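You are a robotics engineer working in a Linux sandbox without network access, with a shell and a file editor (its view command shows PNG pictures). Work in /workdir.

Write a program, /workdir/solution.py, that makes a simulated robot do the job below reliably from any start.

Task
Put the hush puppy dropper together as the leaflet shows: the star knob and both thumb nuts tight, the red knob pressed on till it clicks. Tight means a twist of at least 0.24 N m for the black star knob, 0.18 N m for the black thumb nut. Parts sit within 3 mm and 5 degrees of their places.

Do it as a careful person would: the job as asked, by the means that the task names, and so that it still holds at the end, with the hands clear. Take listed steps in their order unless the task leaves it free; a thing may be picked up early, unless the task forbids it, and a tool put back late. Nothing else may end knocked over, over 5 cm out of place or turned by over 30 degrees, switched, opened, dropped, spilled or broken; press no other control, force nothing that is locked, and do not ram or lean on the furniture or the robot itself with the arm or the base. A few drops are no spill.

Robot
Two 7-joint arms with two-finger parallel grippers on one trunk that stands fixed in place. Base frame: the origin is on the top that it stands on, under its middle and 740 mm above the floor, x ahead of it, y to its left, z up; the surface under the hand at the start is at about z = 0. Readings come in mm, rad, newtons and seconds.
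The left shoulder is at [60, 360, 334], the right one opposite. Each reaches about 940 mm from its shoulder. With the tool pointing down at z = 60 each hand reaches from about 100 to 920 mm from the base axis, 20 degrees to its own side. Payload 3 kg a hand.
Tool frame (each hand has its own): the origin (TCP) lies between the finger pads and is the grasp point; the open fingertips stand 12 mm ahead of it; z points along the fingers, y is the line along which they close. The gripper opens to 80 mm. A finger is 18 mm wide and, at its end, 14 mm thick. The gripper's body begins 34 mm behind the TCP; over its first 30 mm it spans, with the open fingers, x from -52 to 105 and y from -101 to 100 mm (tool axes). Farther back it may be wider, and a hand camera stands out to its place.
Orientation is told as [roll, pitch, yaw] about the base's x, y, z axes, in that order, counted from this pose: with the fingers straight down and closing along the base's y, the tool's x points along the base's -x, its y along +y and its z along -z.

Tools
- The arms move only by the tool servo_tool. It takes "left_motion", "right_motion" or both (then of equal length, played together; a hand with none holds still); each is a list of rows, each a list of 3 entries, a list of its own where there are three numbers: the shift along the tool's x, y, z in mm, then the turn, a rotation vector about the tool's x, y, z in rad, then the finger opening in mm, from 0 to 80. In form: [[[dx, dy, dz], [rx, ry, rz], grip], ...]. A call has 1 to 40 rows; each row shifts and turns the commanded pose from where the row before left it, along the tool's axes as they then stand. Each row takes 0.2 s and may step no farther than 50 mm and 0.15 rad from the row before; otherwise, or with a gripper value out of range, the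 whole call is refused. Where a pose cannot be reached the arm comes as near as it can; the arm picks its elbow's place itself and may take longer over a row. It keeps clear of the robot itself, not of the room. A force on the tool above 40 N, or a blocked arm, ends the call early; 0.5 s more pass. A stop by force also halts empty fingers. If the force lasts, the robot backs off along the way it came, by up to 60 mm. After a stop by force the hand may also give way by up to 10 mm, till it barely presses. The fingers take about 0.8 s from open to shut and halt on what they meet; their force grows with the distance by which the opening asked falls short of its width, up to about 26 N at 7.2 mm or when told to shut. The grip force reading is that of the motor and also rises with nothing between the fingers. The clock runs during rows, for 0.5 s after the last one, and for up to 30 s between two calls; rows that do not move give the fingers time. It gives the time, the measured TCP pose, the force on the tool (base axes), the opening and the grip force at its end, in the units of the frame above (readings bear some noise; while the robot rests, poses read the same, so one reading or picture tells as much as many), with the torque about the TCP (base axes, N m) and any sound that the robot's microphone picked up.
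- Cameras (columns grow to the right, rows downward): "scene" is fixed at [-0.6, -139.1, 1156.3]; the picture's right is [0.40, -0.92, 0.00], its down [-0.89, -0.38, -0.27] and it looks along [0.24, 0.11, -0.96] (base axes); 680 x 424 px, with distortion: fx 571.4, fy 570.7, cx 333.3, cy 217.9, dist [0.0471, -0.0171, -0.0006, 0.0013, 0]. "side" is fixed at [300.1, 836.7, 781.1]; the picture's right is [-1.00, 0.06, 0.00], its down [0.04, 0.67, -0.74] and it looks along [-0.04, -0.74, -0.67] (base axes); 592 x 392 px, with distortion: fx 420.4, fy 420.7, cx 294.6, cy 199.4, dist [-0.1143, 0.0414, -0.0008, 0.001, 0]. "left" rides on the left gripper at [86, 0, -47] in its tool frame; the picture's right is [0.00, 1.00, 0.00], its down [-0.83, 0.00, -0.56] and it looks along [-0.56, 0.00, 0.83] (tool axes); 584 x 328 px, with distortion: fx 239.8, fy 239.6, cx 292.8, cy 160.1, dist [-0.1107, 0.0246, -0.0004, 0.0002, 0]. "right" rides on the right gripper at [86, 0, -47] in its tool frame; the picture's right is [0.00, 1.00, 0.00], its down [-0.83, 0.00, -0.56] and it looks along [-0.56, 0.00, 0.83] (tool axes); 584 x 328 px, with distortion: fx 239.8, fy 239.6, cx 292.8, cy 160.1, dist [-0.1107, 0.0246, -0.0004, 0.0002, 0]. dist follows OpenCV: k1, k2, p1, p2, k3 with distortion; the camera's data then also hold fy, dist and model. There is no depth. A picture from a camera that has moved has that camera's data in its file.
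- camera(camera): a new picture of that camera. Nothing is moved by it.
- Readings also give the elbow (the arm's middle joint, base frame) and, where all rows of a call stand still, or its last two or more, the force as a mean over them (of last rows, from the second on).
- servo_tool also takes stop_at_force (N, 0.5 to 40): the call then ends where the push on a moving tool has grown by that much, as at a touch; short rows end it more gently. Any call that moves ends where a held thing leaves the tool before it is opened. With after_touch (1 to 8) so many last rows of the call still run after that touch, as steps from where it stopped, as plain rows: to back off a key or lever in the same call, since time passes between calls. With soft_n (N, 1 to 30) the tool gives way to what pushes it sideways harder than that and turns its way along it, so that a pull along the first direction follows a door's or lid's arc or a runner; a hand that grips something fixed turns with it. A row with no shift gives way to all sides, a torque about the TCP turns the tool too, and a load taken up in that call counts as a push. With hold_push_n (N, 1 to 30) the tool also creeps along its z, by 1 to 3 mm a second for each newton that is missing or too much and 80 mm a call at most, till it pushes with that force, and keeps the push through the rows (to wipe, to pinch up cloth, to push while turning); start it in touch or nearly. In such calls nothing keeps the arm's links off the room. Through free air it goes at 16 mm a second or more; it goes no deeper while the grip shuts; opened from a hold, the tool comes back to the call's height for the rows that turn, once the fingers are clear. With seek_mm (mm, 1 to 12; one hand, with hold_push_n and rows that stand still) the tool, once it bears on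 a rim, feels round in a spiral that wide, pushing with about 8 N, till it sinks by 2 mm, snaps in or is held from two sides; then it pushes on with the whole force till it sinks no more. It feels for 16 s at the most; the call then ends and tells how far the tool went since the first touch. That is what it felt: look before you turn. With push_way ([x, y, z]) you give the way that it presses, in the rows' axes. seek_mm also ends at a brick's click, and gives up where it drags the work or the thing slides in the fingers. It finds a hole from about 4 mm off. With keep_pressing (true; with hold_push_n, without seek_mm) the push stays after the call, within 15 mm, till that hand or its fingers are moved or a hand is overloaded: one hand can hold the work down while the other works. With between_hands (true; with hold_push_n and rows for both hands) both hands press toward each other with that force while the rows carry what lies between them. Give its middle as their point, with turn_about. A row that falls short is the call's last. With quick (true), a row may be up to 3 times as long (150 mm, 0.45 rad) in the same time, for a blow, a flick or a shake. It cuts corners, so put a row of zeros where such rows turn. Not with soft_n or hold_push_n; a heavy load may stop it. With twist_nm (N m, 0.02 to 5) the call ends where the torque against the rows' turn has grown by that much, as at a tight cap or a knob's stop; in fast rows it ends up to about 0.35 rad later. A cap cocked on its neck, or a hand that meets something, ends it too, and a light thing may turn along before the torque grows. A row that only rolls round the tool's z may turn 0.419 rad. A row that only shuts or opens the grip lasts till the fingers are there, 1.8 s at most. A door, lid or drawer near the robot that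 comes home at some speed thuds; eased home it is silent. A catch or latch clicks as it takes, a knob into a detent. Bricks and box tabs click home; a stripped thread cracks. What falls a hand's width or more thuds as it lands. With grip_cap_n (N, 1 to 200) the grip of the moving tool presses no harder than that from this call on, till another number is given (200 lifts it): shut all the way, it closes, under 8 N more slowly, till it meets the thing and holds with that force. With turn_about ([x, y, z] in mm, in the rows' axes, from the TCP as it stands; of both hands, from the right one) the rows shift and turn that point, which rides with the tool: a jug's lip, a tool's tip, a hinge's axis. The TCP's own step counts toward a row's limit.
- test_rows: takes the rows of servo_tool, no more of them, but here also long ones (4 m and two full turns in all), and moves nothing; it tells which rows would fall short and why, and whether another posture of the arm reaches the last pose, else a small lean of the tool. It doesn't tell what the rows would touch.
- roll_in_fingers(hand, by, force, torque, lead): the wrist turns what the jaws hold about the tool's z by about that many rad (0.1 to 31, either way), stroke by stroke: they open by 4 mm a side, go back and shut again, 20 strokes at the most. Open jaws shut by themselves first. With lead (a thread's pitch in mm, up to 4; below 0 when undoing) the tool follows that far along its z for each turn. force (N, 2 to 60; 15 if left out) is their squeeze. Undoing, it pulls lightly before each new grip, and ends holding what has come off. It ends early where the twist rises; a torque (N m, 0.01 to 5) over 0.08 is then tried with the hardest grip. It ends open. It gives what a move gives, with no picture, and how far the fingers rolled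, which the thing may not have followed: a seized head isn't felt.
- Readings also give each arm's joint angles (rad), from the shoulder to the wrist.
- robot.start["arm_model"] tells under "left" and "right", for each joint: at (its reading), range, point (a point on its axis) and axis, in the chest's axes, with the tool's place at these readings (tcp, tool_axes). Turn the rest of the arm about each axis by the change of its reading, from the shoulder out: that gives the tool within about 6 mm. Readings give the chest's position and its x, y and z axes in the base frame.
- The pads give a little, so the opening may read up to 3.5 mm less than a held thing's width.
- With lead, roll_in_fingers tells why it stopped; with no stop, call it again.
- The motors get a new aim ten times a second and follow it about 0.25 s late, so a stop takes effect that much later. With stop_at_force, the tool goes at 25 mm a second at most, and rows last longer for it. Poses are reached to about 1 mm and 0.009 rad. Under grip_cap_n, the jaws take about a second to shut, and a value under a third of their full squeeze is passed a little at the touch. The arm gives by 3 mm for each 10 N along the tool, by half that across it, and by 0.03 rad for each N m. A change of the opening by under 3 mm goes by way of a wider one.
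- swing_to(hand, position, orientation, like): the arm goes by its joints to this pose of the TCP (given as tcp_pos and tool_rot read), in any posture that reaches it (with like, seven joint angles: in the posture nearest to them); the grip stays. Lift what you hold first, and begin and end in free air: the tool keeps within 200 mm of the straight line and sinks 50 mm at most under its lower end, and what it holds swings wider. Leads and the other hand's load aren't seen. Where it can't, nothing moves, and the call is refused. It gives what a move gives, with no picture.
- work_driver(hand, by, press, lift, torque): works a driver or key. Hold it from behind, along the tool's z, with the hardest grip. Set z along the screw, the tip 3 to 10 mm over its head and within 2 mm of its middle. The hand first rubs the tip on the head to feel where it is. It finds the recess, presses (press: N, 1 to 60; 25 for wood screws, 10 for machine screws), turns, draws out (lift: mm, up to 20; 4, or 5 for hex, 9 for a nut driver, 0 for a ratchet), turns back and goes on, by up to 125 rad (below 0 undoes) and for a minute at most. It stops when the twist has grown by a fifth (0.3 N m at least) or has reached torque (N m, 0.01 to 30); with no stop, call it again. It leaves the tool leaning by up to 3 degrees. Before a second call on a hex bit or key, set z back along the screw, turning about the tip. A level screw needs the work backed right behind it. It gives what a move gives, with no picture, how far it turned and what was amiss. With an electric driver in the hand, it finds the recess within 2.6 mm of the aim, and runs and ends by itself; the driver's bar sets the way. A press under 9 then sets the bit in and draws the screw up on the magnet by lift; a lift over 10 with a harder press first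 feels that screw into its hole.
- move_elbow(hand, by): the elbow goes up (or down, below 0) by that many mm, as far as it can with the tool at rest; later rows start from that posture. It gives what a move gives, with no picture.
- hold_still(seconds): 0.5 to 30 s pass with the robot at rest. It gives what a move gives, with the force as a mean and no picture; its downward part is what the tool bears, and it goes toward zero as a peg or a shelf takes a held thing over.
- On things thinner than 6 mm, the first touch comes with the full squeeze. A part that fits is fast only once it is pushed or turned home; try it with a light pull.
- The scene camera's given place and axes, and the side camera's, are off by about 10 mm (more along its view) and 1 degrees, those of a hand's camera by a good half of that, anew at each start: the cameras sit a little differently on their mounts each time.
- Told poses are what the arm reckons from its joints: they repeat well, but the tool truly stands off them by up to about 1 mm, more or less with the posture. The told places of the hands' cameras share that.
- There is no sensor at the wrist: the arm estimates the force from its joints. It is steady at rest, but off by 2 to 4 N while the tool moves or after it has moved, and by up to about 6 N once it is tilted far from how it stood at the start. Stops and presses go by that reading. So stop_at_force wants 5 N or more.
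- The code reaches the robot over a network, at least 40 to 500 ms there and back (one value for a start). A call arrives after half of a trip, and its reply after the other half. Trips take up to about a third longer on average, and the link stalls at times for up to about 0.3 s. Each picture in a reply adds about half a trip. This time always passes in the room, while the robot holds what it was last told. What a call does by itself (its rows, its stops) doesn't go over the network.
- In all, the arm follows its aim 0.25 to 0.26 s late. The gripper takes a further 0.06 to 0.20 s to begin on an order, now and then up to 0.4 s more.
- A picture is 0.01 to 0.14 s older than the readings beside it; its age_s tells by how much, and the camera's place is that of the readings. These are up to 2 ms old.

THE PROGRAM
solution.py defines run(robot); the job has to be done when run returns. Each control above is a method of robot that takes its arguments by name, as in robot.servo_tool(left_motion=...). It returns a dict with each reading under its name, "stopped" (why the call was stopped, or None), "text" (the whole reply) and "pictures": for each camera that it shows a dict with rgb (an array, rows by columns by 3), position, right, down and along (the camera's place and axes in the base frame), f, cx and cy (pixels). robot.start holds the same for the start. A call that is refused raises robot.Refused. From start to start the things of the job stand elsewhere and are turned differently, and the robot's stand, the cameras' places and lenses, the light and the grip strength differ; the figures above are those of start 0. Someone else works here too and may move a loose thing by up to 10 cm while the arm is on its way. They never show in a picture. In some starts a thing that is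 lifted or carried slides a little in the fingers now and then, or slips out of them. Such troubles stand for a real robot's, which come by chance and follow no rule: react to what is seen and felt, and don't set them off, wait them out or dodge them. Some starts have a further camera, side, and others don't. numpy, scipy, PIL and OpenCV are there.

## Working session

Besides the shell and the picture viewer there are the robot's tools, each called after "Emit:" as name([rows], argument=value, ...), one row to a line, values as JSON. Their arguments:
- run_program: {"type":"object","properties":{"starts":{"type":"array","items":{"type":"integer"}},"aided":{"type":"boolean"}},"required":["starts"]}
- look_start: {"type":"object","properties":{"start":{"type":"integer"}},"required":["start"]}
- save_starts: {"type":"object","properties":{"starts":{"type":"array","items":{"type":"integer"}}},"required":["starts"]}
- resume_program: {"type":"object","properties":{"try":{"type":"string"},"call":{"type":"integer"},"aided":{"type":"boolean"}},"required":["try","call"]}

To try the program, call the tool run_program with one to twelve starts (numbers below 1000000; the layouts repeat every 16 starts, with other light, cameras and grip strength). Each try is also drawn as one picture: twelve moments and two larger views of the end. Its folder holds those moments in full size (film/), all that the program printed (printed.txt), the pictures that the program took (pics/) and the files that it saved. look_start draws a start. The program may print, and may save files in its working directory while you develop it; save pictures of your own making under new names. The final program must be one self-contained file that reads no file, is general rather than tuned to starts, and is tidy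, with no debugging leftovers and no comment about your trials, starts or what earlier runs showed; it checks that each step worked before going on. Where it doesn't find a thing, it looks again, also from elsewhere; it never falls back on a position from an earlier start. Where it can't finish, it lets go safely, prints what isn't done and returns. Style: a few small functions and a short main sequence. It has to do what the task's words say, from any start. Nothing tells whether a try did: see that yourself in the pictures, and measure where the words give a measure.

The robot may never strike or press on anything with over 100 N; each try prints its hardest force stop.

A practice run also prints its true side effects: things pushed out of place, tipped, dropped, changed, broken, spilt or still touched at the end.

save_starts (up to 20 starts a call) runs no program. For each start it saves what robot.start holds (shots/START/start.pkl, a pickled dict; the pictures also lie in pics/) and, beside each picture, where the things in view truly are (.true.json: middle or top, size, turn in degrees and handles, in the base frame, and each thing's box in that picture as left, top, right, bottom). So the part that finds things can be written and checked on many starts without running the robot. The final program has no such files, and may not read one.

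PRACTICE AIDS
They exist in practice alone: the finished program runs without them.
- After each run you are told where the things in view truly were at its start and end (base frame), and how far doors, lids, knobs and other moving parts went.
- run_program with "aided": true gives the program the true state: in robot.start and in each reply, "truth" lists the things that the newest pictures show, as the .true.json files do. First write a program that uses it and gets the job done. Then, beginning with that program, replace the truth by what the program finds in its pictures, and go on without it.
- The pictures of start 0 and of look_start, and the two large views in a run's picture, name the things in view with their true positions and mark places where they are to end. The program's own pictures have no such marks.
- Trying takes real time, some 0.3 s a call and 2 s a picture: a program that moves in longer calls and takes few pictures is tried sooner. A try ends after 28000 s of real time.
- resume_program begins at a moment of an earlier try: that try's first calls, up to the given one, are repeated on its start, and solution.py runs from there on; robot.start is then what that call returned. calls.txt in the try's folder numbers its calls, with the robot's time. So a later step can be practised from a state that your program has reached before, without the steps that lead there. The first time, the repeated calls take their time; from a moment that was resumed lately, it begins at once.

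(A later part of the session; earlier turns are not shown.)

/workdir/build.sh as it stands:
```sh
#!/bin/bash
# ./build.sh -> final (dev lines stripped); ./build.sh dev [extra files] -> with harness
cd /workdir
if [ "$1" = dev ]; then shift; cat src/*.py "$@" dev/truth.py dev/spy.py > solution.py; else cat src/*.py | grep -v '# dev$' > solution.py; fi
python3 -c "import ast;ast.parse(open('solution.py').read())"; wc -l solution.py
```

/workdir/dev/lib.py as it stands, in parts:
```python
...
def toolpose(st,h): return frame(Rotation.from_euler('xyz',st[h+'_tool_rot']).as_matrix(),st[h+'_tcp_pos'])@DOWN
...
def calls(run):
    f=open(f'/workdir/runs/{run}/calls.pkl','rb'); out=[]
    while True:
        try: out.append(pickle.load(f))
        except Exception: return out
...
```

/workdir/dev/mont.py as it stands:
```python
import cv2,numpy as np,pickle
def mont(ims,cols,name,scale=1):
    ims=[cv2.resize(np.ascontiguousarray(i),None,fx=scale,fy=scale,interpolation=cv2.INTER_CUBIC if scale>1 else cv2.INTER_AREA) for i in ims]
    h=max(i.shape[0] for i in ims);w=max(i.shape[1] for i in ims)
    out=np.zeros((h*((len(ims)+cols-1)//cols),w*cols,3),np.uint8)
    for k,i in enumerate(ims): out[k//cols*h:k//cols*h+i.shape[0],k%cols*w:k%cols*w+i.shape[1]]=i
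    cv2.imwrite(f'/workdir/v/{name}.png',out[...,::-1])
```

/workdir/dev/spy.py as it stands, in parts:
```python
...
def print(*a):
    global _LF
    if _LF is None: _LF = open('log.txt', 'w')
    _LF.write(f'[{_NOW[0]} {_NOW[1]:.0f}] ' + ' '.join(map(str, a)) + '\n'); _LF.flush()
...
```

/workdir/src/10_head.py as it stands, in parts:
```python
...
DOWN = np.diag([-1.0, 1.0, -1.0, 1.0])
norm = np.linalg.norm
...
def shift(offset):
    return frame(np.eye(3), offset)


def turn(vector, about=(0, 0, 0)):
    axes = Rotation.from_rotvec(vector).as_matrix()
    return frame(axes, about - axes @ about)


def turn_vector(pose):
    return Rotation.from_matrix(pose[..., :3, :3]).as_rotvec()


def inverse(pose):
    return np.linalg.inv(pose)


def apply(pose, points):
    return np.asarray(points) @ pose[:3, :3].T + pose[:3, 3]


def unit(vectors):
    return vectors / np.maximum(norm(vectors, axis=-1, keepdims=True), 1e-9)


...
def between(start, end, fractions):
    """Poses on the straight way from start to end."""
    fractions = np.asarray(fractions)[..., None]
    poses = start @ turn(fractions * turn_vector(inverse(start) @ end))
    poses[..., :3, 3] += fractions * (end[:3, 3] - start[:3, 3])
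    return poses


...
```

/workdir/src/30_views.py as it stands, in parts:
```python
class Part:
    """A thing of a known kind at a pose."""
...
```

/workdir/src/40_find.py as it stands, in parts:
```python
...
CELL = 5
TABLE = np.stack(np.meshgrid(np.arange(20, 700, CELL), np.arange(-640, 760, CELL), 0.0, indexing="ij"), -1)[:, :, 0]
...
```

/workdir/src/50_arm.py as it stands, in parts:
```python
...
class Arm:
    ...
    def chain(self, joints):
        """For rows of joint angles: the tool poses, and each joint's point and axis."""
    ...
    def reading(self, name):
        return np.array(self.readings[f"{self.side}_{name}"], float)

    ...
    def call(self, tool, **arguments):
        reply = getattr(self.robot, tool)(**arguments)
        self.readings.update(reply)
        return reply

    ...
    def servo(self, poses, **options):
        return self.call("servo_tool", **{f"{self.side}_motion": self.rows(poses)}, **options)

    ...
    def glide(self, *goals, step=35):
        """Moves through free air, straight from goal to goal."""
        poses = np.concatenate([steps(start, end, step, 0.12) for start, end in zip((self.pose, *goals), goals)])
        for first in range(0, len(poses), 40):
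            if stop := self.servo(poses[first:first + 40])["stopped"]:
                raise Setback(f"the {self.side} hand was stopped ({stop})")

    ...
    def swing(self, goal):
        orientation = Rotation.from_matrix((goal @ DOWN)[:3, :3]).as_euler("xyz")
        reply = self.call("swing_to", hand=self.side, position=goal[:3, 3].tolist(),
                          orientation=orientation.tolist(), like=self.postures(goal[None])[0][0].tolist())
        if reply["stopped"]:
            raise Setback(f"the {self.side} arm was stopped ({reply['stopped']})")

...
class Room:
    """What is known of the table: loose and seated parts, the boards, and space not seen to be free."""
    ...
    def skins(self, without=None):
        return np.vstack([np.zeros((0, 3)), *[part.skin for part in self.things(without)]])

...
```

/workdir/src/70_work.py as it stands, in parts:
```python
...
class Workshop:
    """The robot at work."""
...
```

```bash
cd /workdir && python3 - <<'EOF'
exec(open('/workdir/dev/lib.py').read())
from collections import Counter
for run in ['017_start10','017_start6','017_start5','017_start8']:
    C=calls(run); base=set(C[0][2])|{'stopped','text'}
    K=Counter(k for n,_,r in C for k in r if k not in base); print(run,dict(K))
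C=calls('017_start10')
for i in range(745,754):
    n,k,r=C[i]
    if 'right_tcp_pos' in r: print(i,n,{a:b for a,b in k.items() if 'motion' not in a},r['right_tcp_pos'],r['right_ft_force'],[(t['name'][:9],t['centre'],t.get('tilt')) for t in r.get('truth',[]) if t['name'] in('red lift knob','valve plunger')])
print([t for t in C[-1][2]['truth'] if t['name'] in('red lift knob','black star knob')])
EOF
sed -n '/===== 9/,$p' runs/017_start6/log.txt | grep '^\[' | grep -v -e 'at grasp' -e assembly -e 'MOVED black' | cut -c1-180 | head -40; ls runs/017_start10; tail -3 runs/017_start10/calls.txt
```

```text
017_start10 {'every row is in reach': 95, "left joints allow a turn about the tool's z of": 49, 'left_mean force': 194, 'right_mean force': 194, 'taken': 154, "right joints allow a turn about the tool's z of": 260, 'stopped in row 6 (right hand)': 2, 'right hand would fall short': 3, 'right hand out of reach, approached as far as the arm can': 1, 'stopped in row 7 (right hand)': 2, 'the right tool went since the first touch': 3, 'stopped in row 5 (right hand)': 2, 'fingers rolled': 7, 'strokes': 7, 'stopped in row 18 (left hand)': 1, 'stopped in row 4 (right hand)': 1, 'stopped in row 10 (right hand)': 1, 'stopped in row 12 (right hand)': 1, 'stopped in row 20 (right hand)': 1, 'stopped in row 9 (left hand)': 1, 'the left tool went since the first touch': 1, 'stopped in row 9 (right hand)': 1}
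017_start6 {'every row is in reach': 93, "right joints allow a turn about the tool's z of": 252, "left joints allow a turn about the tool's z of": 49, 'left_mean force': 190, 'right_mean force': 190, 'taken': 147, 'right hand would fall short': 4, 'stopped in row 6 (right hand)': 2, 'the right tool went since the first touch': 4, 'right hand out of reach, approached as far as the arm can': 1, 'stopped in row 10 (left hand)': 2, 'the left tool went since the first touch': 1, 'fingers rolled': 9, 'strokes': 9, 'stopped in row 18 (right hand)': 1, 'stopped in row 4 (right hand)': 2, 'stops so far': 298, 'stopped in row 2 (right hand)': 1, 'stopped in row 8 (right hand)': 1, 'stopped in row 7 (right hand)': 1, 'stopped in row 9 (right hand)': 1, 'the right wrist leant on something, up to 85 N': 1, 'stopped (right hand)': 1}
017_start5 {'every row is in reach': 92, "left joints allow a turn about the tool's z of": 193, 'left_mean force': 197, 'right_mean force': 197, 'taken': 163, "right joints allow a turn about the tool's z of": 115, 'stopped in row 1 (right hand)': 1, 'stopped in row 6 (left hand)': 1, 'the left tool went since the first touch': 2, 'stopped in row 5 (left hand)': 2, 'stopped in row 10 (right hand)': 1, 'stopped in row 7 (right hand)': 1, 'stopped in row 4 (right hand)': 1, 'the right tool went since the first touch': 1, 'stopped in row 5 (right hand)': 1, 'fingers rolled': 3, 'strokes': 3, 'stopped in row 18 (left hand)': 1, 'stopped in row 4 (left hand)': 1, 'stopped in row 10 (left hand)': 1, 'heard': 2, 'stopped in row 8 (left hand)': 1, 'stopped in row 20 (left hand)': 1, 'the left wrist leant on something, up to 46 N': 1, 'hardest press of base, trunk or arm so far': 3, 'stops so far': 3, 'stopped (left hand)': 1, 'left hand out of reach, approached as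 far as the arm can': 1, 'the left wrist leant on something, up to 16 N': 1, 'stopped in row 1 (left hand)': 1}
017_start8 {'every row is in reach': 74, "right joints allow a turn about the tool's z of": 180, "left joints allow a turn about the tool's z of": 25, 'left_mean force': 171, 'right_mean force': 171, 'taken': 145, 'stopped in row 6 (right hand)': 3, 'the right wrist leant on something, up to 55 N': 1, 'stops so far': 351, 'stopped (right hand)': 3, 'the right wrist leant on something, up to 21 N': 1, 'the right wrist leant on something, up to 73 N': 1, 'hardest press of base, trunk or arm so far': 349, 'the right wrist leant on something, up to 7 N': 1, 'stopped in row 11 (right hand)': 1, 'stopped in row 7 (left hand)': 1, 'left hand out of reach, approached as far as the arm can': 1, 'stopped in row 4 (right hand)': 2, 'the right tool went since the first touch': 1, 'stopped in row 5 (right hand)': 1, 'fingers rolled': 3, 'strokes': 3, 'stopped in row 18 (right hand)': 1, 'stopped in row 3 (right hand)': 1, 'stopped in row 10 (right hand)': 1}
746 servo_tool {} [319.0, 204.3, 267.8] [-1.0, 0.2, -1.5] [('valve plu', [319.0, 205.0, 168.0], 0), ('red lift ', [320.0, 204.0, 265.0], 7)]
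747 servo_tool {} [319.0, 203.9, 259.4] [-1.9, 0.0, -4.0] [('valve plu', [319.0, 205.0, 168.0], 0), ('red lift ', [320.0, 204.0, 257.0], 7)]
748 hold_still {'seconds': 0.5} [319.1, 203.9, 259.6] [-1.7, 0.2, -3.8] [('valve plu', [319.0, 205.0, 168.0], 0), ('red lift ', [320.0, 204.0, 257.0], 7)]
750 servo_tool {'stop_at_force': 6} [319.7, 204.1, 241.7] [-1.3, -0.4, 4.8] [('valve plu', [319.0, 205.0, 168.0], 0), ('red lift ', [320.0, 204.0, 239.0], 7)]
751 servo_tool {'hold_push_n': 25, 'push_way': [0.11474668839366382, 0.011920451316132601, 0.9933232607480342]} [320.2, 205.7, 241.0] [-4.0, -1.6, 23.8] [('valve plu', [319.0, 205.0, 168.0], 1), ('red lift ', [321.0, 205.0, 239.0], 6)]
752 servo_tool {'grip_cap_n': 200} [320.1, 205.6, 241.7] [-2.7, 1.0, -1.0] [('valve plu', [319.0, 205.0, 168.0], 0), ('red lift ', [319.0, 205.0, 240.0], 0)]
753 servo_tool {} [327.2, 197.9, 305.7] [0.1, 1.6, -3.1] [('valve plu', [319.0, 205.0, 168.0], 0), ('red lift ', [319.0, 205.0, 240.0], 0)]
[{'name': 'black star knob', 'centre': [424.0, 206.0, 118.0], 'size': [36.0, 36.0, 28.0], 'yaw': 0.0, 'tilt': 0, 'foot_top_z': [104.0, 132.0]}, {'name': 'red lift knob', 'centre': [319.0, 205.0, 240.0], 'size': [33.0, 33.0, 37.0], 'yaw': -103.0, 'tilt': 0, 'foot_top_z': [221.0, 258.0]}]
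[597 936] ===== 9 thumb nut
[597 936] choose thumb nut right total 1.2 direct fitter right 0.2 tilt 0 world 0 [ 0.  0. 14.]
[611 953] seen thumb nut 0.80 [ 0.99 -0.29 -0.69] at [208.1 187.   -0.8] lean 0.0 | err [ 1.1 -0.  -0.8] tilt 0
[616 961] gripped 26.5 31.3 [ 0.2  1.2 -0.3]
[619 964] load loose [-0.51  0.04 -0.64] [-0.01  0.47  0.  ] 0.09 -> 0.77 at [208.8 187.   49.9] lean 0.5 | err [ 0.9  0.  -0.1] tilt 0
[633 980] load loose [ 0.27  0.04 -0.32] [0.  0.4 0. ] 0.53 -> 0.57 at [343.2 130.9 259.5] lean 0.4 | err [ 0.2  0.9 -0.5] tilt 0
[633 980]   bearer [0.07 0.16 0.02] [-0.    0.    0.03] 0.64 at [350.7 200.6 116.4] lean 0.0 | err [ 0.7  0.6 -0.1] tilt 0
[635 984] hover [ 0.09 -0.04 -0.36] [1.6 0.7 1.1]
[638 987] STOP servo_tool stopped in row 8 (right hand): the force on the tool changed by as much as was asked; the commanded pose now lies on the row's line, as far along as t
[638 987] felt [ 0.09 -0.54  5.04] [1.7 1.7 1.3]
[639 1004] sought [0.69 1.26 4.04] [-2.1 -2.8  9.8] the right tool went since the first touch: [0.6, 1.8, -1.0] / stops so far: 1, the hardest at 40 N
[640 1067] rolled [-1.41  1.96  4.64] [ 1.1  0.3 -0.4] stops so far: 1, the hardest at 40 N / fingers rolled: 17.802 / strokes: 7
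[641 1130] rolled [-2.71 -0.34  0.94] [ 1.9  0.9 -0.6] stops so far: 1, the hardest at 40 N / fingers rolled: 15.708 / strokes: 6
[642 1166] STOP roll_in_fingers the twist at the wrist rose to the torque asked for
[642 1166] rolled [-3.11 -0.14  0.94] [ 0.4  0.4 -1.1] stops so far: 1, the hardest at 40 N / fingers rolled: 4.346 / strokes: 4 / stopped: the twist at the wrist rose to the torqu
[655 1178]   bearer [-0.07 -0.31 -0.04] [ 0.    0.   -0.05] 0.64 at [349.9 199.9 117.3] lean 0.0 | err [-0.1  0.9 -0.2] tilt 0
[655 1178] seated thumb nut [-0.41 -1.18 -0.64] 0.73 at [340.2 130.9 206.7] lean 0.0 | err [ 0.2 -0.1 -0.3] tilt 0
[655 1178] ===== 10 thumb nut
[655 1178] choose thumb nut right total 11.8 STAGED fitter right 0.3 tilt 15 world 15 [ 0.  2. 16.]
[665 1191] seen thumb nut 0.73 [ 0.33  0.49 -0.68] at [187.6 285.6  -0.4] lean 0.0 | err [-0.4  0.6 -0.4] tilt 0
[670 1199] gripped 27.0 30.8 [ 1.1  1.3 -0.1]
[673 1202] load loose [-0.77  0.   -0.09] [ 0.04 -0.42 -0.01] 0.33 -> 0.78 at [187.8 286.3  50.2] lean 0.4 | err [-0.1  1.3 -0.8] tilt 0
[673 1202] put down [2.12] [175. 160.   0.] 1.2074182697257333e-06
[677 1206] load loose [-0.3   0.02  0.13] [ 0.03 -0.08 -0.01] 0.77 -> 0.78 at [174.6 160.9  49.8] lean 0.1 | err [-0.4  0.9 -0.2] tilt 0
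[679 1209] STOP servo_tool stopped in row 7 (right hand): the force on the tool changed by as much as was asked; the commanded pose now lies on the row's line, as far along as t
[681 1213] choose thumb nut right total 0.7 direct fitter right 0.3 tilt 0 world 0 [ 0.  0. 14.]
[696 1228] seen thumb nut 0.77 [ 0.59 -0.45 -0.29] at [175.4 160.   -0.4] lean 0.0 | err [ 0.4  0.  -0.4] tilt 0
[701 1236] gripped 25.2 31.0 [1.8 2.2 1.4]
[704 1240] load loose [-0.79 -0.03 -0.03] [-0.01  0.03  0.  ] 0.44 -> 0.77 at [174.3 160.9  48.8] lean 0.0 | err [ 0.3  0.9 -0.2] tilt 0
[718 1253] load loose [-0.68 -0.    0.33] [-0.02 -0.02 -0.  ] 0.78 -> 0.79 at [357.8 269.7 260.5] lean 0.1 | err [-1.1  0.7 -0.5] tilt 0
[718 1253]   bearer [ 0.04 -0.23  0.02] [0.   0.   0.08] 0.76 at [349.6 199.1 116.7] lean 0.0 | err [-0.4  0.1 -0.8] tilt 0
[720 1257] hover [-0.01 -0.05 -0.97] [ 1.1  0.3 -0.7]
[723 1260] STOP servo_tool stopped in row 9 (right hand): the force on the tool changed by as much as was asked; the commanded pose now lies on the row's line, as far along as t
[723 1260] felt [0.09 0.45 5.93] [ 0.8 -0.2  1.7]
[724 1278] sought [0.49 4.15 2.53] [0.4 1.6 8.3] the right tool went since the first touch: [0.2, 3.5, -3.2] / stops so far: 1, the hardest at 40 N
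[725 1342] rolled [-1.31  0.05 -0.17] [ 1.9  0.2 -0.5] stops so far: 1, the hardest at 40 N / fingers rolled: 18.85 / strokes: 7
[726 1404] rolled [-0.71  1.55 10.43] [ 0.9  1.3 -0.2] stops so far: 1, the hardest at 40 N / fingers rolled: 13.439 / strokes: 7
[727 1450] STOP roll_in_fingers the twist at the wrist rose to the torque asked for
[727 1450] rolled [-1.61  0.95  9.03] [-0.3  1.  -0.3] stops so far: 1, the hardest at 40 N / fingers rolled: 7.121 / strokes: 5 / stopped: the twist at the wrist rose to the torqu
[740 1461]   bearer [-0.22 -0.04  0.04] [0.   0.   0.03] 0.80 at [350.1 200.1 116.1] lean 0.0 | err [ 0.1  0.1 -1.4] tilt 0
calls.pkl
calls.txt
ck0.pkl
ck1.pkl
ck10.pkl
ck11.pkl
ck2.pkl
ck3.pkl
ck4.pkl
ck5.pkl
ck6.pkl
ck7.pkl
ck8.pkl
ck9.pkl
film
film.png
keep.pkl
log.txt
pics
printed.txt
solution.py
762 1282.8 s servo_tool
763 1283.9 s hold_still
764 1284.0 s camera
```

```bash
cd /workdir && cat > dev/L <<'EOF'
#!/bin/bash
# dev/L RUN FROM [TO] [width] : compact log of steps
sed -n "/===== $2 /,/===== ${3:-99} /p" /workdir/runs/$1/log.txt | grep '^\[' | grep -v -e 'at grasp' -e '\] assembly' -e 'MOVED black th' -e 'as much as was' -e '\] hover' | sed 's/  */ /g; s/\[ /[/g; s/ \]/]/g' | cut -c1-${4:-150}
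EOF
chmod +x dev/L; dev/L 017_start8 4 | head -32; echo; dev/L 017_start5 6 | grep -v -e bearer -e 'load loose' | head -60; python3 - <<'EOF'
exec(open('/workdir/dev/lib.py').read())
C=calls('017_start5'); print([(i,n,r['heard']) for i,(n,k,r) in enumerate(C) if 'heard' in r])
EOF
```

```text
[447 694] ===== 4 ring
[447 694] choose ring right total 0.6 direct fitter right 0.2 tilt 0 world 0 [19. 0. 14.]
[460 706] seen ring 0.73 [-0.42 -0.02 0.12] at [359.7 -129.5 15.9] lean 0.0 | err [-0.3 0.5 -0.6] tilt 0
[460 706] hop [20.35 -50.5 -7.88] 0.8640557999532997
[465 714] gripped 8.8 20.9 [-1.5 0.1 -1.2]
[468 720] choose ring right total 0.6 direct fitter right 0.2 tilt 0 world 0 [19. 0. 14.]
[481 729] seen ring 0.81 [-0.17 0.12 1.07] at [380.1 -180.4 8.3] lean 0.0 | err [0.1 -0.4 -0.2] tilt 0
[486 736] gripped 8.8 21.1 [-1.7 0.5 -0.2]
[489 739] load loose [-0.98 -0.04 -0.52] [0.04 -0.57 -0.] 0.21 -> 0.82 at [380.2 -179.1 58.6] lean 0.6 | err [-0.8 0.9 0.1] tilt 0
[491 742] STOP servo_tool stopped in row 10 (right hand): the held thing left the tool; the commanded pose is now the measured one
[491 742] SETBACK with the ring: the right hand was stopped (stopped in row 10 (right hand): the held thing left the tool; the commanded pose is now t
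[545 807] found bridge 0.79 at [311.5 -135.6 15.9] lean 0.0 | err [0.5 0.4 -0.1] tilt 0
[545 807] found hopper 0.66 at [371.2 455.8 8.4] lean 0.0 | err [0.2 -0.2 -0.1] tilt 0
[545 807] found ring 0.27 at [120.6 -209.6 13.7] lean 0.0 | err [-80.4 -314.6 -104.8] tilt 41
[545 807] found plunger 0.61 at [446.2 -49.7 8.9] lean 0.0 | err [0.2 0.3 0.9] tilt 0
[545 807] found red knob 0.81 at [121.5 -209.7 0.8] lean 0.0 | err [-0.5 0.3 0.4] tilt 0
[545 807] found thumb nut 0.87 at [146.9 -99.8 -0.2] lean 0.0 | err [-0.1 0.2 -0.2] tilt 0
[545 807] found thumb nut 0.86 at [188.9 -195.9 0.2] lean 0.0 | err [-0.1 0.1 0.2] tilt 0
[545 807] found spring 0.65 at [454.4 39.9 -1.1] lean 0.0 | err [-0.6 -0.1 -0.9] tilt 0
[545 807] SETBACK with the ring: the ring is not to be seen
[598 880] found bridge 0.80 at [311.6 -135.6 15.9] lean 0.0 | err [0.6 0.4 -0.1] tilt 0
[598 880] found hopper 0.66 at [371.3 455.9 8.2] lean 0.0 | err [0.3 -0.1 -0.3] tilt 0
[598 880] found ring 0.22 at [114. -210.2 14.1] lean 0.0 | err [-87. -315.2 -104.4] tilt 41
[598 880] found plunger 0.60 at [446.5 -49.7 9.1] lean 0.0 | err [0.5 0.3 1.1] tilt 0
[598 880] found red knob 0.81 at [121.6 -209.6 0.8] lean 0.0 | err [-0.4 0.4 0.4] tilt 0
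[598 880] found thumb nut 0.88 at [146.9 -99.8 -0.1] lean 0.0 | err [-0.1 0.2 -0.1] tilt 0
[598 880] found thumb nut 0.85 at [189.2 -195.8 0.1] lean 0.0 | err [0.2 0.2 0.1] tilt 0
[598 880] found spring 0.66 at [454.6 40. -0.8] lean 0.0 | err [-0.4 -0. -0.6] tilt 0
[598 880] SETBACK with the ring: the ring is not to be seen
[651 952] found bridge 0.77 at [311.6 -135.4 15.4] lean 0.0 | err [0.6 0.6 -0.6] tilt 0
[651 952] found hopper 0.66 at [371.3 455.8 8.7] lean 0.0 | err [0.3 -0.2 0.2] tilt 0
[651 952] found ring 0.26 at [112.1 -213.1 6.9] lean 0.0 | err [-88.9 -318.1 -111.6] tilt 41

[505 762] ===== 6 plunger
[505 762] choose plunger right total 0.8 direct fitter right 0.0 tilt 0 world 0 [0. 0. 104.]
[520 780] seen plunger 0.59 [0.54 -0.49 -1.56] at [445.7 -50.4 8.4] lean 0.0 | err [0.7 -0.4 0.4] tilt 0
[525 788] gripped 11.8 21.4 [-0.5 1.4 0.1]
[547 812] felt [0.39 0.51 -1.09] [-1.4 0.7 0.3]
[560 823] seated plunger [-0.14 -1.03 -2.28] 0.44 at [357.2 78.1 104.3] lean 0.0 | err [0.2 0.1 0.3] tilt 0
[560 823] ===== 7 spring
[560 823] choose spring left total 2.1 direct fitter right 1.3 tilt 30 world 30 [0. 2. 31.]
[575 843] seen spring 0.68 [-0. -0.19 -0.03] at [466.3 137.5 0.2] lean 0.0 | err [-0.7 -0.5 0.4] tilt 0
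[580 850] gripped 19.0 21.0 [-0.9 0.9 -1.5]
[602 875] felt [0.07 0.1 6.19] [-1.9 0.4 -0.8]
[615 885] seated spring [0.73 0.55 5.51] 0.44 at [355.1 78.4 169.7] lean 0.0 | err [-0.9 0.4 5.9] tilt 0
[615 885] ===== 8 bridge
[615 885] choose bridge left total 1.7 direct fitter right 1.3 tilt 0 world 0 [18. 0. 13.]
[629 901] seen bridge 0.86 [-1.29 -0.9 0.16] at [309.5 -135.7 15.7] lean 0.0 | err [-0.5 -0.7 -0.3] tilt 0
[634 909] gripped 23.8 21.1 [0.2 -0.1 0.1]
[638 914] STOP servo_tool stopped in row 8 (left hand): the held thing left the tool; the commanded pose is now the measured one
[638 914] MOVED teal bridge [309. -135. 71.] -> [308. -134. 21.] tilt 0 hand 319
[638 914] SETBACK with the bridge: the left hand was stopped (stopped in row 8 (left hand): the held thing left the tool; the commanded pose is now th
[713 1002] found bridge 0.79 at [308.6 -133.9 15.1] lean 0.0 | err [0.6 0.1 -0.9] tilt 0
[713 1002] found red knob 0.74 at [177.7 -82.8 0.2] lean 0.0 | err [-0.3 0.2 -0.2] tilt 0
[713 1002] found thumb nut 0.88 at [397.7 -345.8 -1.8] lean 0.0 | err [0.7 -0.8 -1.8] tilt 0
[713 1002] found thumb nut 0.83 at [181.2 -23.6 -0.1] lean 0.0 | err [0.2 0.4 -0.1] tilt 0
[713 1002] choose bridge left total 2.2 direct fitter right 1.3 tilt 0 world 0 [-18. 0. 13.]
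[728 1023] seen bridge 0.80 [-0.84 -1.05 0.78] at [307.8 -135. 15.9] lean 0.0 | err [-0.2 -1. -0.1] tilt 0
[733 1031] gripped 23.6 21.4 [0.9 -1.8 -0.6]
[755 1056] felt [-0.19 -0.21 0.35] [-0.2 -0.5 0.]
[768 1067] seated bridge [-0.1 0.13 0.23] 0.68 at [357.4 77.2 196.6] lean 0.0 | err [-0.6 -0.8 -0.4] tilt 0
[768 1067] ===== 9 thumb nut
[768 1067] choose thumb nut left total 3.0 direct fitter right 0.2 tilt 0 world 0 [0. 0. 16.]
[769 1070] REFUSED swing_to it found no way there; nothing moved [461. -282. 341.]
[783 1086] seen thumb nut 0.79 [-0.79 -0.32 1.81] at [396.9 -346.1 0.] lean 0.0 | err [-0.1 -1.1 0.] tilt 0
[788 1094] gripped 25.5 21.1 [-1.4 0.2 0.5]
[793 1103] STOP swing_to stopped (left hand): the arm was blocked (hand on something outside); the commanded pose is now the measured one
[793 1103] SETBACK with the thumb nut: the left arm was stopped (stopped (left hand): the arm was blocked (hand on something outside); the commanded p
[795 1105] STOP servo_tool stopped in row 1 (left hand): the arm was blocked; the commanded pose is now the measured one
[795 1105] Traceback (most recent call last):
[795 1105] END wall 1885 cpu 74 MB 309
[(638, 'servo_tool', 'thud'), (794, 'servo_tool', 'thud')]
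```

```bash
cd /workdir && cat > dev/slips.py <<'EOF'
# true in-hand slides per carry (aided runs)
exec(open('/workdir/dev/lib.py').read())
for run in sys.argv[1:]:
    C=calls(run); held=None; out=[]; n_car=0
    for i,(n,k,r) in enumerate(C):
        if 'left_tcp_pos' not in r: continue
        h=next((s for s in('left','right') if s+'_motion' in k),None)
        if n=='servo_tool' and 'grip_cap_n' in k:
            held=None
            if k[h+'_motion'][0][2]==0: held=dict(h=h,t=r['time_s'],rel=None,d=0,p=np.array(r[h+'_tcp_pos']),name=None); n_car+=1
        if held and ('stop_at_force' in k or 'hold_push_n' in k): held=None
        if held:
            T=toolpose(r,held['h']); held['d']+=norm(T[:3,3]-held['p']); held['p']=T[:3,3]
            P=[t for t in r.get('truth',[]) if t['name'] in _NAMES and held['name'] in(None,t['name'])]
            if P:
                t=min(P,key=lambda t:norm(t['centre']-T[:3,3])); held['name']=t['name']; rel=apply(inverse(T),t['centre'])
                if held['rel'] is not None and norm(rel-held['rel'])>2.2: out.append(f"   {i} {t['name']} +{r['time_s']-held['t']:.1f}s {held['d']:.0f}mm z={T[2,3]:.0f} d={(rel-held['rel']).round(1)} tilt {t['tilt']} {n}"); held['rel']=rel
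                if held['rel'] is None: held['rel']=rel
    print(run,n_car,'carries, grip',max(r.get('right_grasp_force',0) for _,_,r in C)); [print(o) for o in out[:8]]
EOF
python3 dev/slips.py $(cd runs; ls -d 009* 01[0-5]* 017*) 2>&1 | grep -v ' 0 carries' | cut -c1-120 | head -90
```

```text
Traceback (most recent call last):
  File "/workdir/dev/slips.py", line 19, in <module>
    print(run,n_car,'carries, grip',max(r.get('right_grasp_force',0) for _,_,r in C)); [print(o) for o in out[:8]]
                                    ~~~^^^^^^^^^^^^^^^^^^^^^^^^^^^^^^^^^^^^^^^^^^^^^
  File "/workdir/dev/slips.py", line 19, in <genexpr>
    print(run,n_car,'carries, grip',max(r.get('right_grasp_force',0) for _,_,r in C)); [print(o) for o in out[:8]]
                                        ^^^^^
AttributeError: 'str' object has no attribute 'get'
```

```bash
cd /workdir && sed -i 's/C=calls(run); held=None/C=[c for c in calls(run) if isinstance(c[2],dict)]; held=None/' dev/slips.py && python3 dev/slips.py $(cd runs; ls -d 009* 01[0-5]* 017*) 2>&1 | grep -v ' 0 carries' | cut -c1-120 | head -90
```

```text
009_start11 5 carries, grip 25.7
   289 red sealing ring +1.5s 28mm z=56 d=[ 7.  -0.7 28.4] tilt 18 servo_tool
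009_start2 5 carries, grip 23.7
   289 red sealing ring +1.8s 34mm z=60 d=[ 0.2  1.  34.1] tilt 0 servo_tool
010_start13 7 carries, grip 33.4
   14 red sealing ring +3.1s 37mm z=59 d=[-0.3  0.5 36.8] tilt 0 servo_tool
   25 red sealing ring +3.1s 41mm z=63 d=[ 0.9  0.7 40.5] tilt 0 servo_tool
   36 red sealing ring +3.5s 41mm z=63 d=[1.5 0.  4.8] tilt 2 servo_tool
   54 red sealing ring +2.7s 28mm z=54 d=[-0.2 -0.6 27.7] tilt 0 servo_tool
   65 red sealing ring +2.5s 18mm z=45 d=[-1.3  0.1 17.7] tilt 0 servo_tool
   76 red sealing ring +3.4s 43mm z=70 d=[0.4 0.3 5. ] tilt 2 servo_tool
   94 red sealing ring +2.9s 41mm z=64 d=[-1.  -2.3 40.3] tilt 9 servo_tool
011_start13 1 carries, grip 32.5
   75 red sealing ring +1.4s 5mm z=34 d=[4.7 4.6 4.9] tilt 20 servo_tool
013_start18 4 carries, grip 29.2
   12 red sealing ring +1.6s 40mm z=62 d=[-0.  -0.4  7.3] tilt 0 servo_tool
   46 red sealing ring +1.9s 39mm z=62 d=[-1.4 -0.3  7.3] tilt 1 servo_tool
   80 red sealing ring +3.4s 41mm z=63 d=[0.3 0.6 5.8] tilt 1 servo_tool
013_start2 7 carries, grip 23.6
   132 red sealing ring +1.2s 3mm z=35 d=[-1.2  0.4  3. ] tilt 0 servo_tool
   133 red sealing ring +2.8s 39mm z=71 d=[-0.4  0.4 35.6] tilt 0 servo_tool
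015_start11 6 carries, grip 25.7
   181 red sealing ring +1.1s 8mm z=41 d=[3.5 0.  8.3] tilt 0 servo_tool
015_start14 6 carries, grip 26.0
015_start2 6 carries, grip 23.7
015_start6 5 carries, grip 31.2
   187 red sealing ring +10.4s 931mm z=67 d=[ 40.8 -21.9  50.7] tilt 0 servo_tool
015_start8 6 carries, grip 21.6
   182 red sealing ring +4.6s 170mm z=202 d=[-100.9  -84.7  176.1] tilt 180 servo_tool
017_start0 6 carries, grip 26.5
017_start10 14 carries, grip 28.8
017_start12 6 carries, grip 39.8
017_start2 1 carries, grip 0.2
017_start3 1 carries, grip 38.3
017_start5 14 carries, grip 21.8
   70 white drip cup +1.9s 50mm z=68 d=[-37.1  -0.1  33.4] tilt 0 servo_tool
   474 batter hopper +5.0s 232mm z=307 d=[-1.   0.6  3.3] tilt 2 servo_tool
   638 teal bridge +5.7s 311mm z=339 d=[  1.6   1.6 310.5] tilt 0 servo_tool
   738 teal bridge +7.5s 532mm z=342 d=[-0.1 -0.3  2.6] tilt 3 swing_to
017_start6 14 carries, grip 31.5
017_start8 9 carries, grip 21.6
   124 hopper arm +5.1s 260mm z=282 d=[  0.5  -3.  260. ] tilt 0 servo_tool
   245 black star knob +1.7s 50mm z=79 d=[-0.1  0.3  6.6] tilt 1 servo_tool
   491 red sealing ring +6.0s 400mm z=180 d=[-3.6 14.  49.4] tilt 41 servo_tool
```

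```bash
cd /workdir && grep -h MOVED runs/01[57]*/log.txt | grep -v -e 'thumb' | awk '{h=$NF; if (h>150) print}' | cut -c1-110 | head -12; cat > dev/t18.py <<'EOF'
NOMAIN=1
exec(open('/workdir/dev/plan.py').read())
ims=[]
for run in sys.argv[1:]:
    ck=pickle.load(open(f'/workdir/runs/{run}/ck0.pkl','rb')); room=Room()
    for k,v in ck['room'].items(): setattr(room,k,[Part(*p) for p in v] if isinstance(v,list) else v)
    H=np.zeros(TABLE.shape[:2]); cloud=np.vstack([room.skins(),room.unseen]); idx=((cloud-TABLE[0,0])[:,:2]/CELL).round().astype(int)
    np.maximum.at(H,tuple(idx.T),cloud[:,2]); H=ndimage.maximum_filter(H,3)
    ims.append(cv2.applyColorMap((H/280*255).astype(np.uint8),cv2.COLORMAP_TURBO)[::-1,::-1,::-1].copy())
mont(ims,2,'a',2)
EOF
python3 dev/t18.py 017_start{0,2,5,8,10,12}
```

```text
[182 208] MOVED red sealing ring [ 360. -129.   69.] -> [259. -53.  11.] tilt 180 hand 238
[612 1064] MOVED batter hopper [312. 221. 171.] -> [319. 216. 168.] tilt 0 hand 151
[612 1064] MOVED valve plunger [312. 220. 169.] -> [320. 216. 168.] tilt 0 hand 151
[638 914] MOVED teal bridge [ 309. -135.   71.] -> [ 308. -134.   21.] tilt 0 hand 319
[124 149] MOVED hopper arm [312. 274.  80.] -> [313. 280.  30.] tilt 0 hand 252
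```

View /workdir/v/a.png

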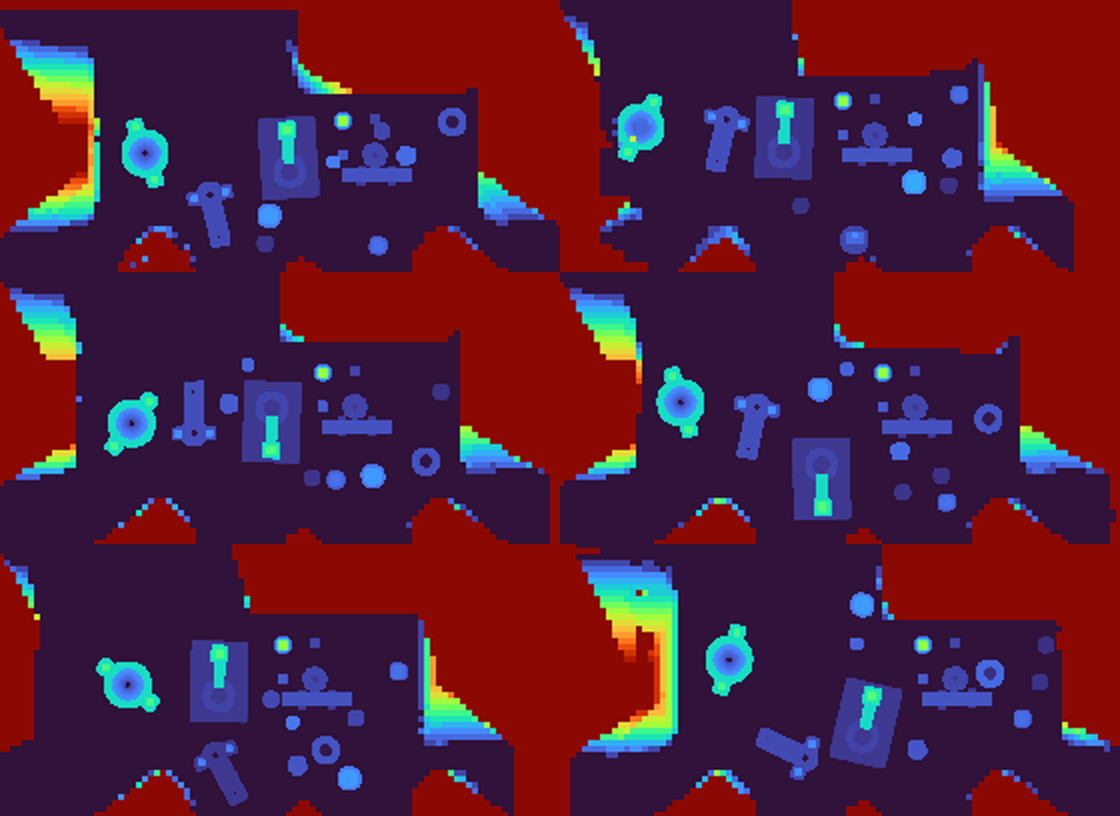

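```bash
cd /workdir && cat > dev/x_roll.py <<'EOF'

def run(robot):
    w = Workshop(robot); arm = w.arms[0]
    def show(tag, want):
        _, P, _ = arm.chain(arm.reading("joint angles")[None]); P = P[0]; d = unit((P[5] - P[1]) * (1, 1, 0))
        print(tag, "t %.1f" % arm.readings["time_s"], arm.reading("joint angles"), "swivel %.0f" % np.cross(d, P[3] - P[1])[2], "err", (arm.pose - want)[:3, 3], 1000 * turn_vector(inverse(want) @ arm.pose))
    for place in ((400, 250, 250), (330, -20, 300)):
        home = shift(place) @ DOWN
        arm.glide(home); arm.swing(home); show("home", home)
        q7 = arm.reading("joint angles")[6]
        for goal, size in ((-3.3, 0.4), (1.8, 0.4), (-3.3, 0.4), (1.8, 0.14), (-3.3, 0.4)):
            end = home @ turn((goal - q7) * Z); n = int(abs(goal - arm.reading("joint angles")[6]) / size) + 1
            d = goal - last if 'last' in locals() and last is not None else goal - q7
            n = int(abs(d) / size) + 1
            arm.call("servo_tool", left_motion=[[[0, 0, 0], [0, 0, d / n], 80]] * n); last = goal; show(f"roll {size}", end)
        last = None
        arm.swing(home); show("swing", home)
    a, b = home, shift((420, 450, 300)) @ DOWN
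    way = between(a, b, np.linspace(0, 1, 25)[1:]) @ turn(np.outer(np.linspace(0, -3.0, 25)[1:], Z))
    arm.servo(way); show("mixed", way[-1])
    for g in (40, 0, 40, 30, 40):
        arm.call("servo_tool", left_motion=[[[0, 0, 0], [0, 0, 0], g]]); print(g, arm.width, arm.readings["time_s"])
EOF
./build.sh dev dev/x_roll.py
```

```text
1460 solution.py
```

Emit:
run_program(starts=[2], aided=true)

```text
start 2: the program ran to its end; ended at 67 s after 22 calls; force stops 0; side effects: none; picture: runs/018_start2/film.png
truly, at the start (base frame, mm): dropper stand middle [353.0, 197.0, 59.0], turned -92.0 degrees; white drip cup middle [100.0, 21.0, 13.0], turned -44.0 degrees; hopper arm middle [350.0, 353.0, 30.0], turned 77.0 degrees; white nozzle middle [242.0, -128.0, 36.0], turned 171.0 degrees; red sealing ring middle [360.0, -30.0, 19.0], turned -90.0 degrees; batter hopper middle [380.0, 556.0, 60.0], turned -27.0 degrees; valve plunger middle [445.0, 50.0, 72.0], turned -90.0 degrees; valve spring middle [399.0, -130.0, 24.0], turned -115.0 degrees; teal bridge middle [310.0, -35.0, 21.0], turned -90.0 degrees; black star knob middle [302.0, -224.0, 14.0], turned -174.0 degrees; black thumb nut middle [184.0, 156.0, 7.0], turned 52.0 degrees; black thumb nut middle [234.0, -214.0, 7.0], turned -111.0 degrees; red lift knob middle [462.0, -241.0, 19.0], turned 105.0 degrees; dropper leaflet middle [609.0, -48.0, 133.0], turned -87.0 degrees; blue napkin middle [480.0, -392.0, 25.0], its own corners [[474.0, -430.0, 5.0], [546.0, -447.0, 11.0], [532.0, -431.0, 34.0], [450.0, -332.0, 5.0]], 23% lying open; white linen tray middle [400.0, -412.0, 13.0], turned 0.0 degrees
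truly, at the end (base frame, mm): dropper stand middle [353.0, 197.0, 59.0], turned -92.0 degrees; white drip cup middle [100.0, 21.0, 13.0], turned -44.0 degrees; hopper arm middle [350.0, 353.0, 30.0], turned 77.0 degrees; white nozzle middle [242.0, -128.0, 36.0], turned 171.0 degrees; red sealing ring middle [360.0, -30.0, 19.0], turned -90.0 degrees; batter hopper middle [380.0, 556.0, 60.0], turned -27.0 degrees; valve plunger middle [445.0, 50.0, 72.0], turned -90.0 degrees; valve spring middle [399.0, -130.0, 24.0], turned -115.0 degrees; teal bridge middle [310.0, -35.0, 21.0], turned -90.0 degrees; black star knob middle [302.0, -224.0, 14.0], turned -174.0 degrees; black thumb nut middle [184.0, 156.0, 7.0], turned 52.0 degrees; black thumb nut middle [234.0, -214.0, 7.0], turned -111.0 degrees; red lift knob middle [462.0, -241.0, 19.0], turned 105.0 degrees; yellow parts board middle [313.0, 441.0, 4.0], turned -91.0 degrees; blue napkin middle [480.0, -392.0, 25.0], its own corners [[474.0, -430.0, 5.0], [546.0, -447.0, 11.0], [532.0, -431.0, 34.0], [450.0, -332.0, 5.0]], 23% lying open; dropper leaflet middle [609.0, -48.0, 133.0], turned -87.0 degrees
```

```bash
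cd /workdir && cat runs/018_start2/log.txt | sed 's/  */ /g' | cut -c1-170
```

```text
[2 3] home t 3.0 [ 0.3 -0.47 0.01 2.78 0.01 0.84 0.31] swivel -2 err [ 0.1 -0.2 0.5] [ 0. 2. -2.]
[3 6] roll 0.4 t 5.7 [-0.88 -1.12 1.15 2.69 1. 1.34 2.08] swivel -278 err [-0.3 -0.2 -0.6] [ 3.96 -2.52 1082. ]
[4 9] roll 0.4 t 8.9 [-0.06 -0.51 0.39 2.77 0.25 0.85 -2.46] swivel -65 err [ 0.1 -0.2 0. ] [ -4.69 -0.39 1094. ]
[5 12] roll 0.4 t 12.2 [-0.88 -1.12 1.15 2.69 1. 1.33 2.08] swivel -279 err [-0.2 0. -0.4] [ 5.58 0.88 1073. ]
[6 20] roll 0.14 t 20.3 [-0.06 -0.51 0.39 2.77 0.25 0.86 -2.46] swivel -64 err [ 0.3 0. -0.2] [ -1.61 -3.43 1091. ]
[7 24] roll 0.4 t 23.6 [-0.87 -1.12 1.15 2.69 1. 1.33 2.08] swivel -279 err [ 0.2 -0.1 0.2] [ 2.53 3.96 1078.99]
[8 27] swing t 26.8 [ 0.3 -0.47 0.01 2.78 0. 0.84 0.31] swivel -2 err [ 0. 0.3 -0.6] [-4. -2. 2.]
[10 31] home t 30.8 [ 0.92 -0.21 0.03 2.39 0.01 0.96 0.95] swivel -2 err [ 0. -0.2 0.2] [ 3. 2. -2.]
[11 34] roll 0.4 t 33.9 [-0.58 -1.08 1.26 2.3 1. 1.46 2.08] swivel -256 err [-0.2 -0.4 -0.3] [ 0. 0. 2384.]
[12 37] roll 0.4 t 37.2 [ 0.15 -0.29 0.77 2.38 0.24 0.98 -2.48] swivel -63 err [0.4 0.3 0. ] [ -4.27 -3.86 2397.18]
[13 40] roll 0.4 t 40.5 [-0.58 -1.08 1.26 2.3 1. 1.46 2.08] swivel -256 err [ 0.3 -0.2 -0.2] [ 4.28 3.82 2383. ]
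[14 49] roll 0.14 t 48.6 [ 0.17 -0.28 0.76 2.38 0.24 0.98 -2.48] swivel -61 err [-0.1 -0.2 0. ] [ 1.45 -3.33 2392.18]
[15 52] roll 0.4 t 51.9 [-0.58 -1.07 1.26 2.3 1. 1.45 2.08] swivel -255 err [-0.2 -0.6 -0.1] [ 1.43 3.57 2382. ]
[16 55] swing t 55.2 [ 0.91 -0.21 0.04 2.39 0.01 0.95 0.94] swivel -3 err [0.5 0. 0.1] [5. 0. 2.]
[17 61] mixed t 60.7 [-1.4 -1.02 1.01 2.6 0.83 1.35 2.07] swivel -256 err [-1.2 0.1 2. ] [ 2. -2. -2.]
[18 62] 40 40.1 62.0
[19 63] 0 0.0 63.2
[20 64] 40 40.1 64.5
[21 66] 30 30.0 65.6
[22 67] 40 40.1 66.7
[22 67] END wall 83 cpu 0 MB 121
```

```bash
cd /workdir && sed -i 's/turn((goal - q7) \* Z)/turn((q7 - goal) * Z)/; s/\[0, 0, d \/ n\]/[0, 0, -d \/ n]/; s/np.linspace(0, -3.0, 25)/np.linspace(0, 3.0, 25)/; s/for g in (40, 0, 40, 30, 40)/for g in ()/; s/(-3.3, 0.4), (1.8, 0.14), (-3.3, 0.4))/(-3.3, 0.4), (1.5, 0.4))/' dev/x_roll.py && ./build.sh dev dev/x_roll.py
```

```text
1460 solution.py
```

Emit:
run_program(starts=[2], aided=true)

```text
start 2: the program ran to its end; ended at 41 s after 15 calls; force stops 0; side effects: none; picture: runs/019_start2/film.png
truly, at the start (base frame, mm): dropper stand middle [353.0, 197.0, 59.0], turned -92.0 degrees; white drip cup middle [100.0, 21.0, 13.0], turned -44.0 degrees; hopper arm middle [350.0, 353.0, 30.0], turned 77.0 degrees; white nozzle middle [242.0, -128.0, 36.0], turned 171.0 degrees; red sealing ring middle [360.0, -30.0, 19.0], turned -90.0 degrees; batter hopper middle [380.0, 556.0, 60.0], turned -27.0 degrees; valve plunger middle [445.0, 50.0, 72.0], turned -90.0 degrees; valve spring middle [399.0, -130.0, 24.0], turned -115.0 degrees; teal bridge middle [310.0, -35.0, 21.0], turned -90.0 degrees; black star knob middle [302.0, -224.0, 14.0], turned -174.0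 degrees; black thumb nut middle [184.0, 156.0, 7.0], turned 52.0 degrees; black thumb nut middle [234.0, -214.0, 7.0], turned -111.0 degrees; red lift knob middle [462.0, -241.0, 19.0], turned 105.0 degrees; dropper leaflet middle [609.0, -48.0, 133.0], turned -87.0 degrees; blue napkin middle [480.0, -392.0, 25.0], its own corners [[474.0, -430.0, 5.0], [546.0, -447.0, 11.0], [532.0, -431.0, 34.0], [450.0, -332.0, 5.0]], 23% lying open; white linen tray middle [400.0, -412.0, 13.0], turned 0.0 degrees
truly, at the end (base frame, mm): dropper stand middle [353.0, 197.0, 59.0], turned -92.0 degrees; white drip cup middle [100.0, 21.0, 13.0], turned -44.0 degrees; hopper arm middle [350.0, 353.0, 30.0], turned 77.0 degrees; white nozzle middle [242.0, -128.0, 36.0], turned 171.0 degrees; red sealing ring middle [360.0, -30.0, 19.0], turned -90.0 degrees; batter hopper middle [380.0, 556.0, 60.0], turned -27.0 degrees; valve plunger middle [445.0, 50.0, 72.0], turned -90.0 degrees; valve spring middle [399.0, -130.0, 24.0], turned -115.0 degrees; teal bridge middle [310.0, -35.0, 21.0], turned -90.0 degrees; black star knob middle [302.0, -224.0, 14.0], turned -174.0 degrees; black thumb nut middle [184.0, 156.0, 7.0], turned 52.0 degrees; black thumb nut middle [234.0, -214.0, 7.0], turned -111.0 degrees; red lift knob middle [462.0, -241.0, 19.0], turned 105.0 degrees; yellow parts board middle [313.0, 441.0, 4.0], turned -91.0 degrees; blue napkin middle [480.0, -392.0, 25.0], its own corners [[474.0, -430.0, 5.0], [546.0, -447.0, 11.0], [532.0, -431.0, 34.0], [450.0, -332.0, 5.0]], 23% lying open; dropper leaflet middle [609.0, -48.0, 133.0], turned -87.0 degrees
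```

```bash
cd /workdir && cat runs/019_start2/log.txt | sed 's/  */ /g' | cut -c1-170
```

```text
[2 3] home t 3.0 [ 0.3 -0.47 0.01 2.78 0.01 0.84 0.31] swivel -2 err [ 0.1 -0.2 0.5] [ 0. 2. -2.]
[3 6] roll 0.4 t 5.7 [ 0.95 -0.59 -0.67 2.76 -0.45 0.91 -2.96] swivel 120 err [ 0. 0. -0.4] [-2.01 2.99 9.19]
[4 9] roll 0.4 t 8.9 [ 0.01 -0.5 0.31 2.78 0.2 0.85 1.66] swivel -52 err [ 0.3 0.1 -0.5] [ 2.01 1.99 -12. ]
[5 12] roll 0.4 t 12.2 [ 0.95 -0.59 -0.67 2.76 -0.45 0.91 -2.96] swivel 120 err [ 0.1 0. -0.2] [-2.01 1.99 7.19]
[6 15] roll 0.4 t 15.3 [ 0.07 -0.49 0.25 2.78 0.15 0.85 1.4 ] swivel -41 err [ 0.3 0.2 -0.1] [ -0.01 -2. -10. ]
[7 18] swing t 17.7 [ 0.28 -0.47 0.03 2.78 0.02 0.84 0.29] swivel -5 err [ 0. 0. -0.1] [2. 1. 2.]
[9 22] home t 21.7 [ 0.92 -0.2 0.03 2.39 0.01 0.96 0.95] swivel -2 err [ 0.2 -0.3 0.1] [2. 0. 0.]
[10 24] roll 0.4 t 24.5 [ 1.29 -0.22 -0.33 2.39 -0.08 0.96 -3.23] swivel 22 err [-0.3 -0.3 0. ] [0. 0. 7.19]
[11 28] roll 0.4 t 27.8 [ 0.84 -0.2 0.11 2.39 0.02 0.96 1.79] swivel -7 err [0.2 0. 0.1] [-2.01 -5. -3. ]
[12 31] roll 0.4 t 31.1 [ 1.27 -0.21 -0.31 2.39 -0.08 0.96 -3.24] swivel 21 err [-0.5 -0.3 0.1] [-2. -0.01 7.19]
[13 34] roll 0.4 t 34.2 [ 0.84 -0.2 0.11 2.39 0.02 0.96 1.5 ] swivel -7 err [ 0. 0.1 -0.1] [ -4.03 -4.98 -12.01]
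[14 36] swing t 35.8 [ 0.88 -0.2 0.07 2.39 0.01 0.96 0.94] swivel -5 err [ 0. -0.1 -0.2] [-1. -2. 3.]
[15 41] mixed t 41.3 [ 0.89 -0.99 -1.01 2.6 -0.82 1.34 -2.57] swivel 251 err [-1.8 0.9 -0.5] [-0.01 -7. -2. ]
[15 41] END wall 29 cpu 0 MB 121
```

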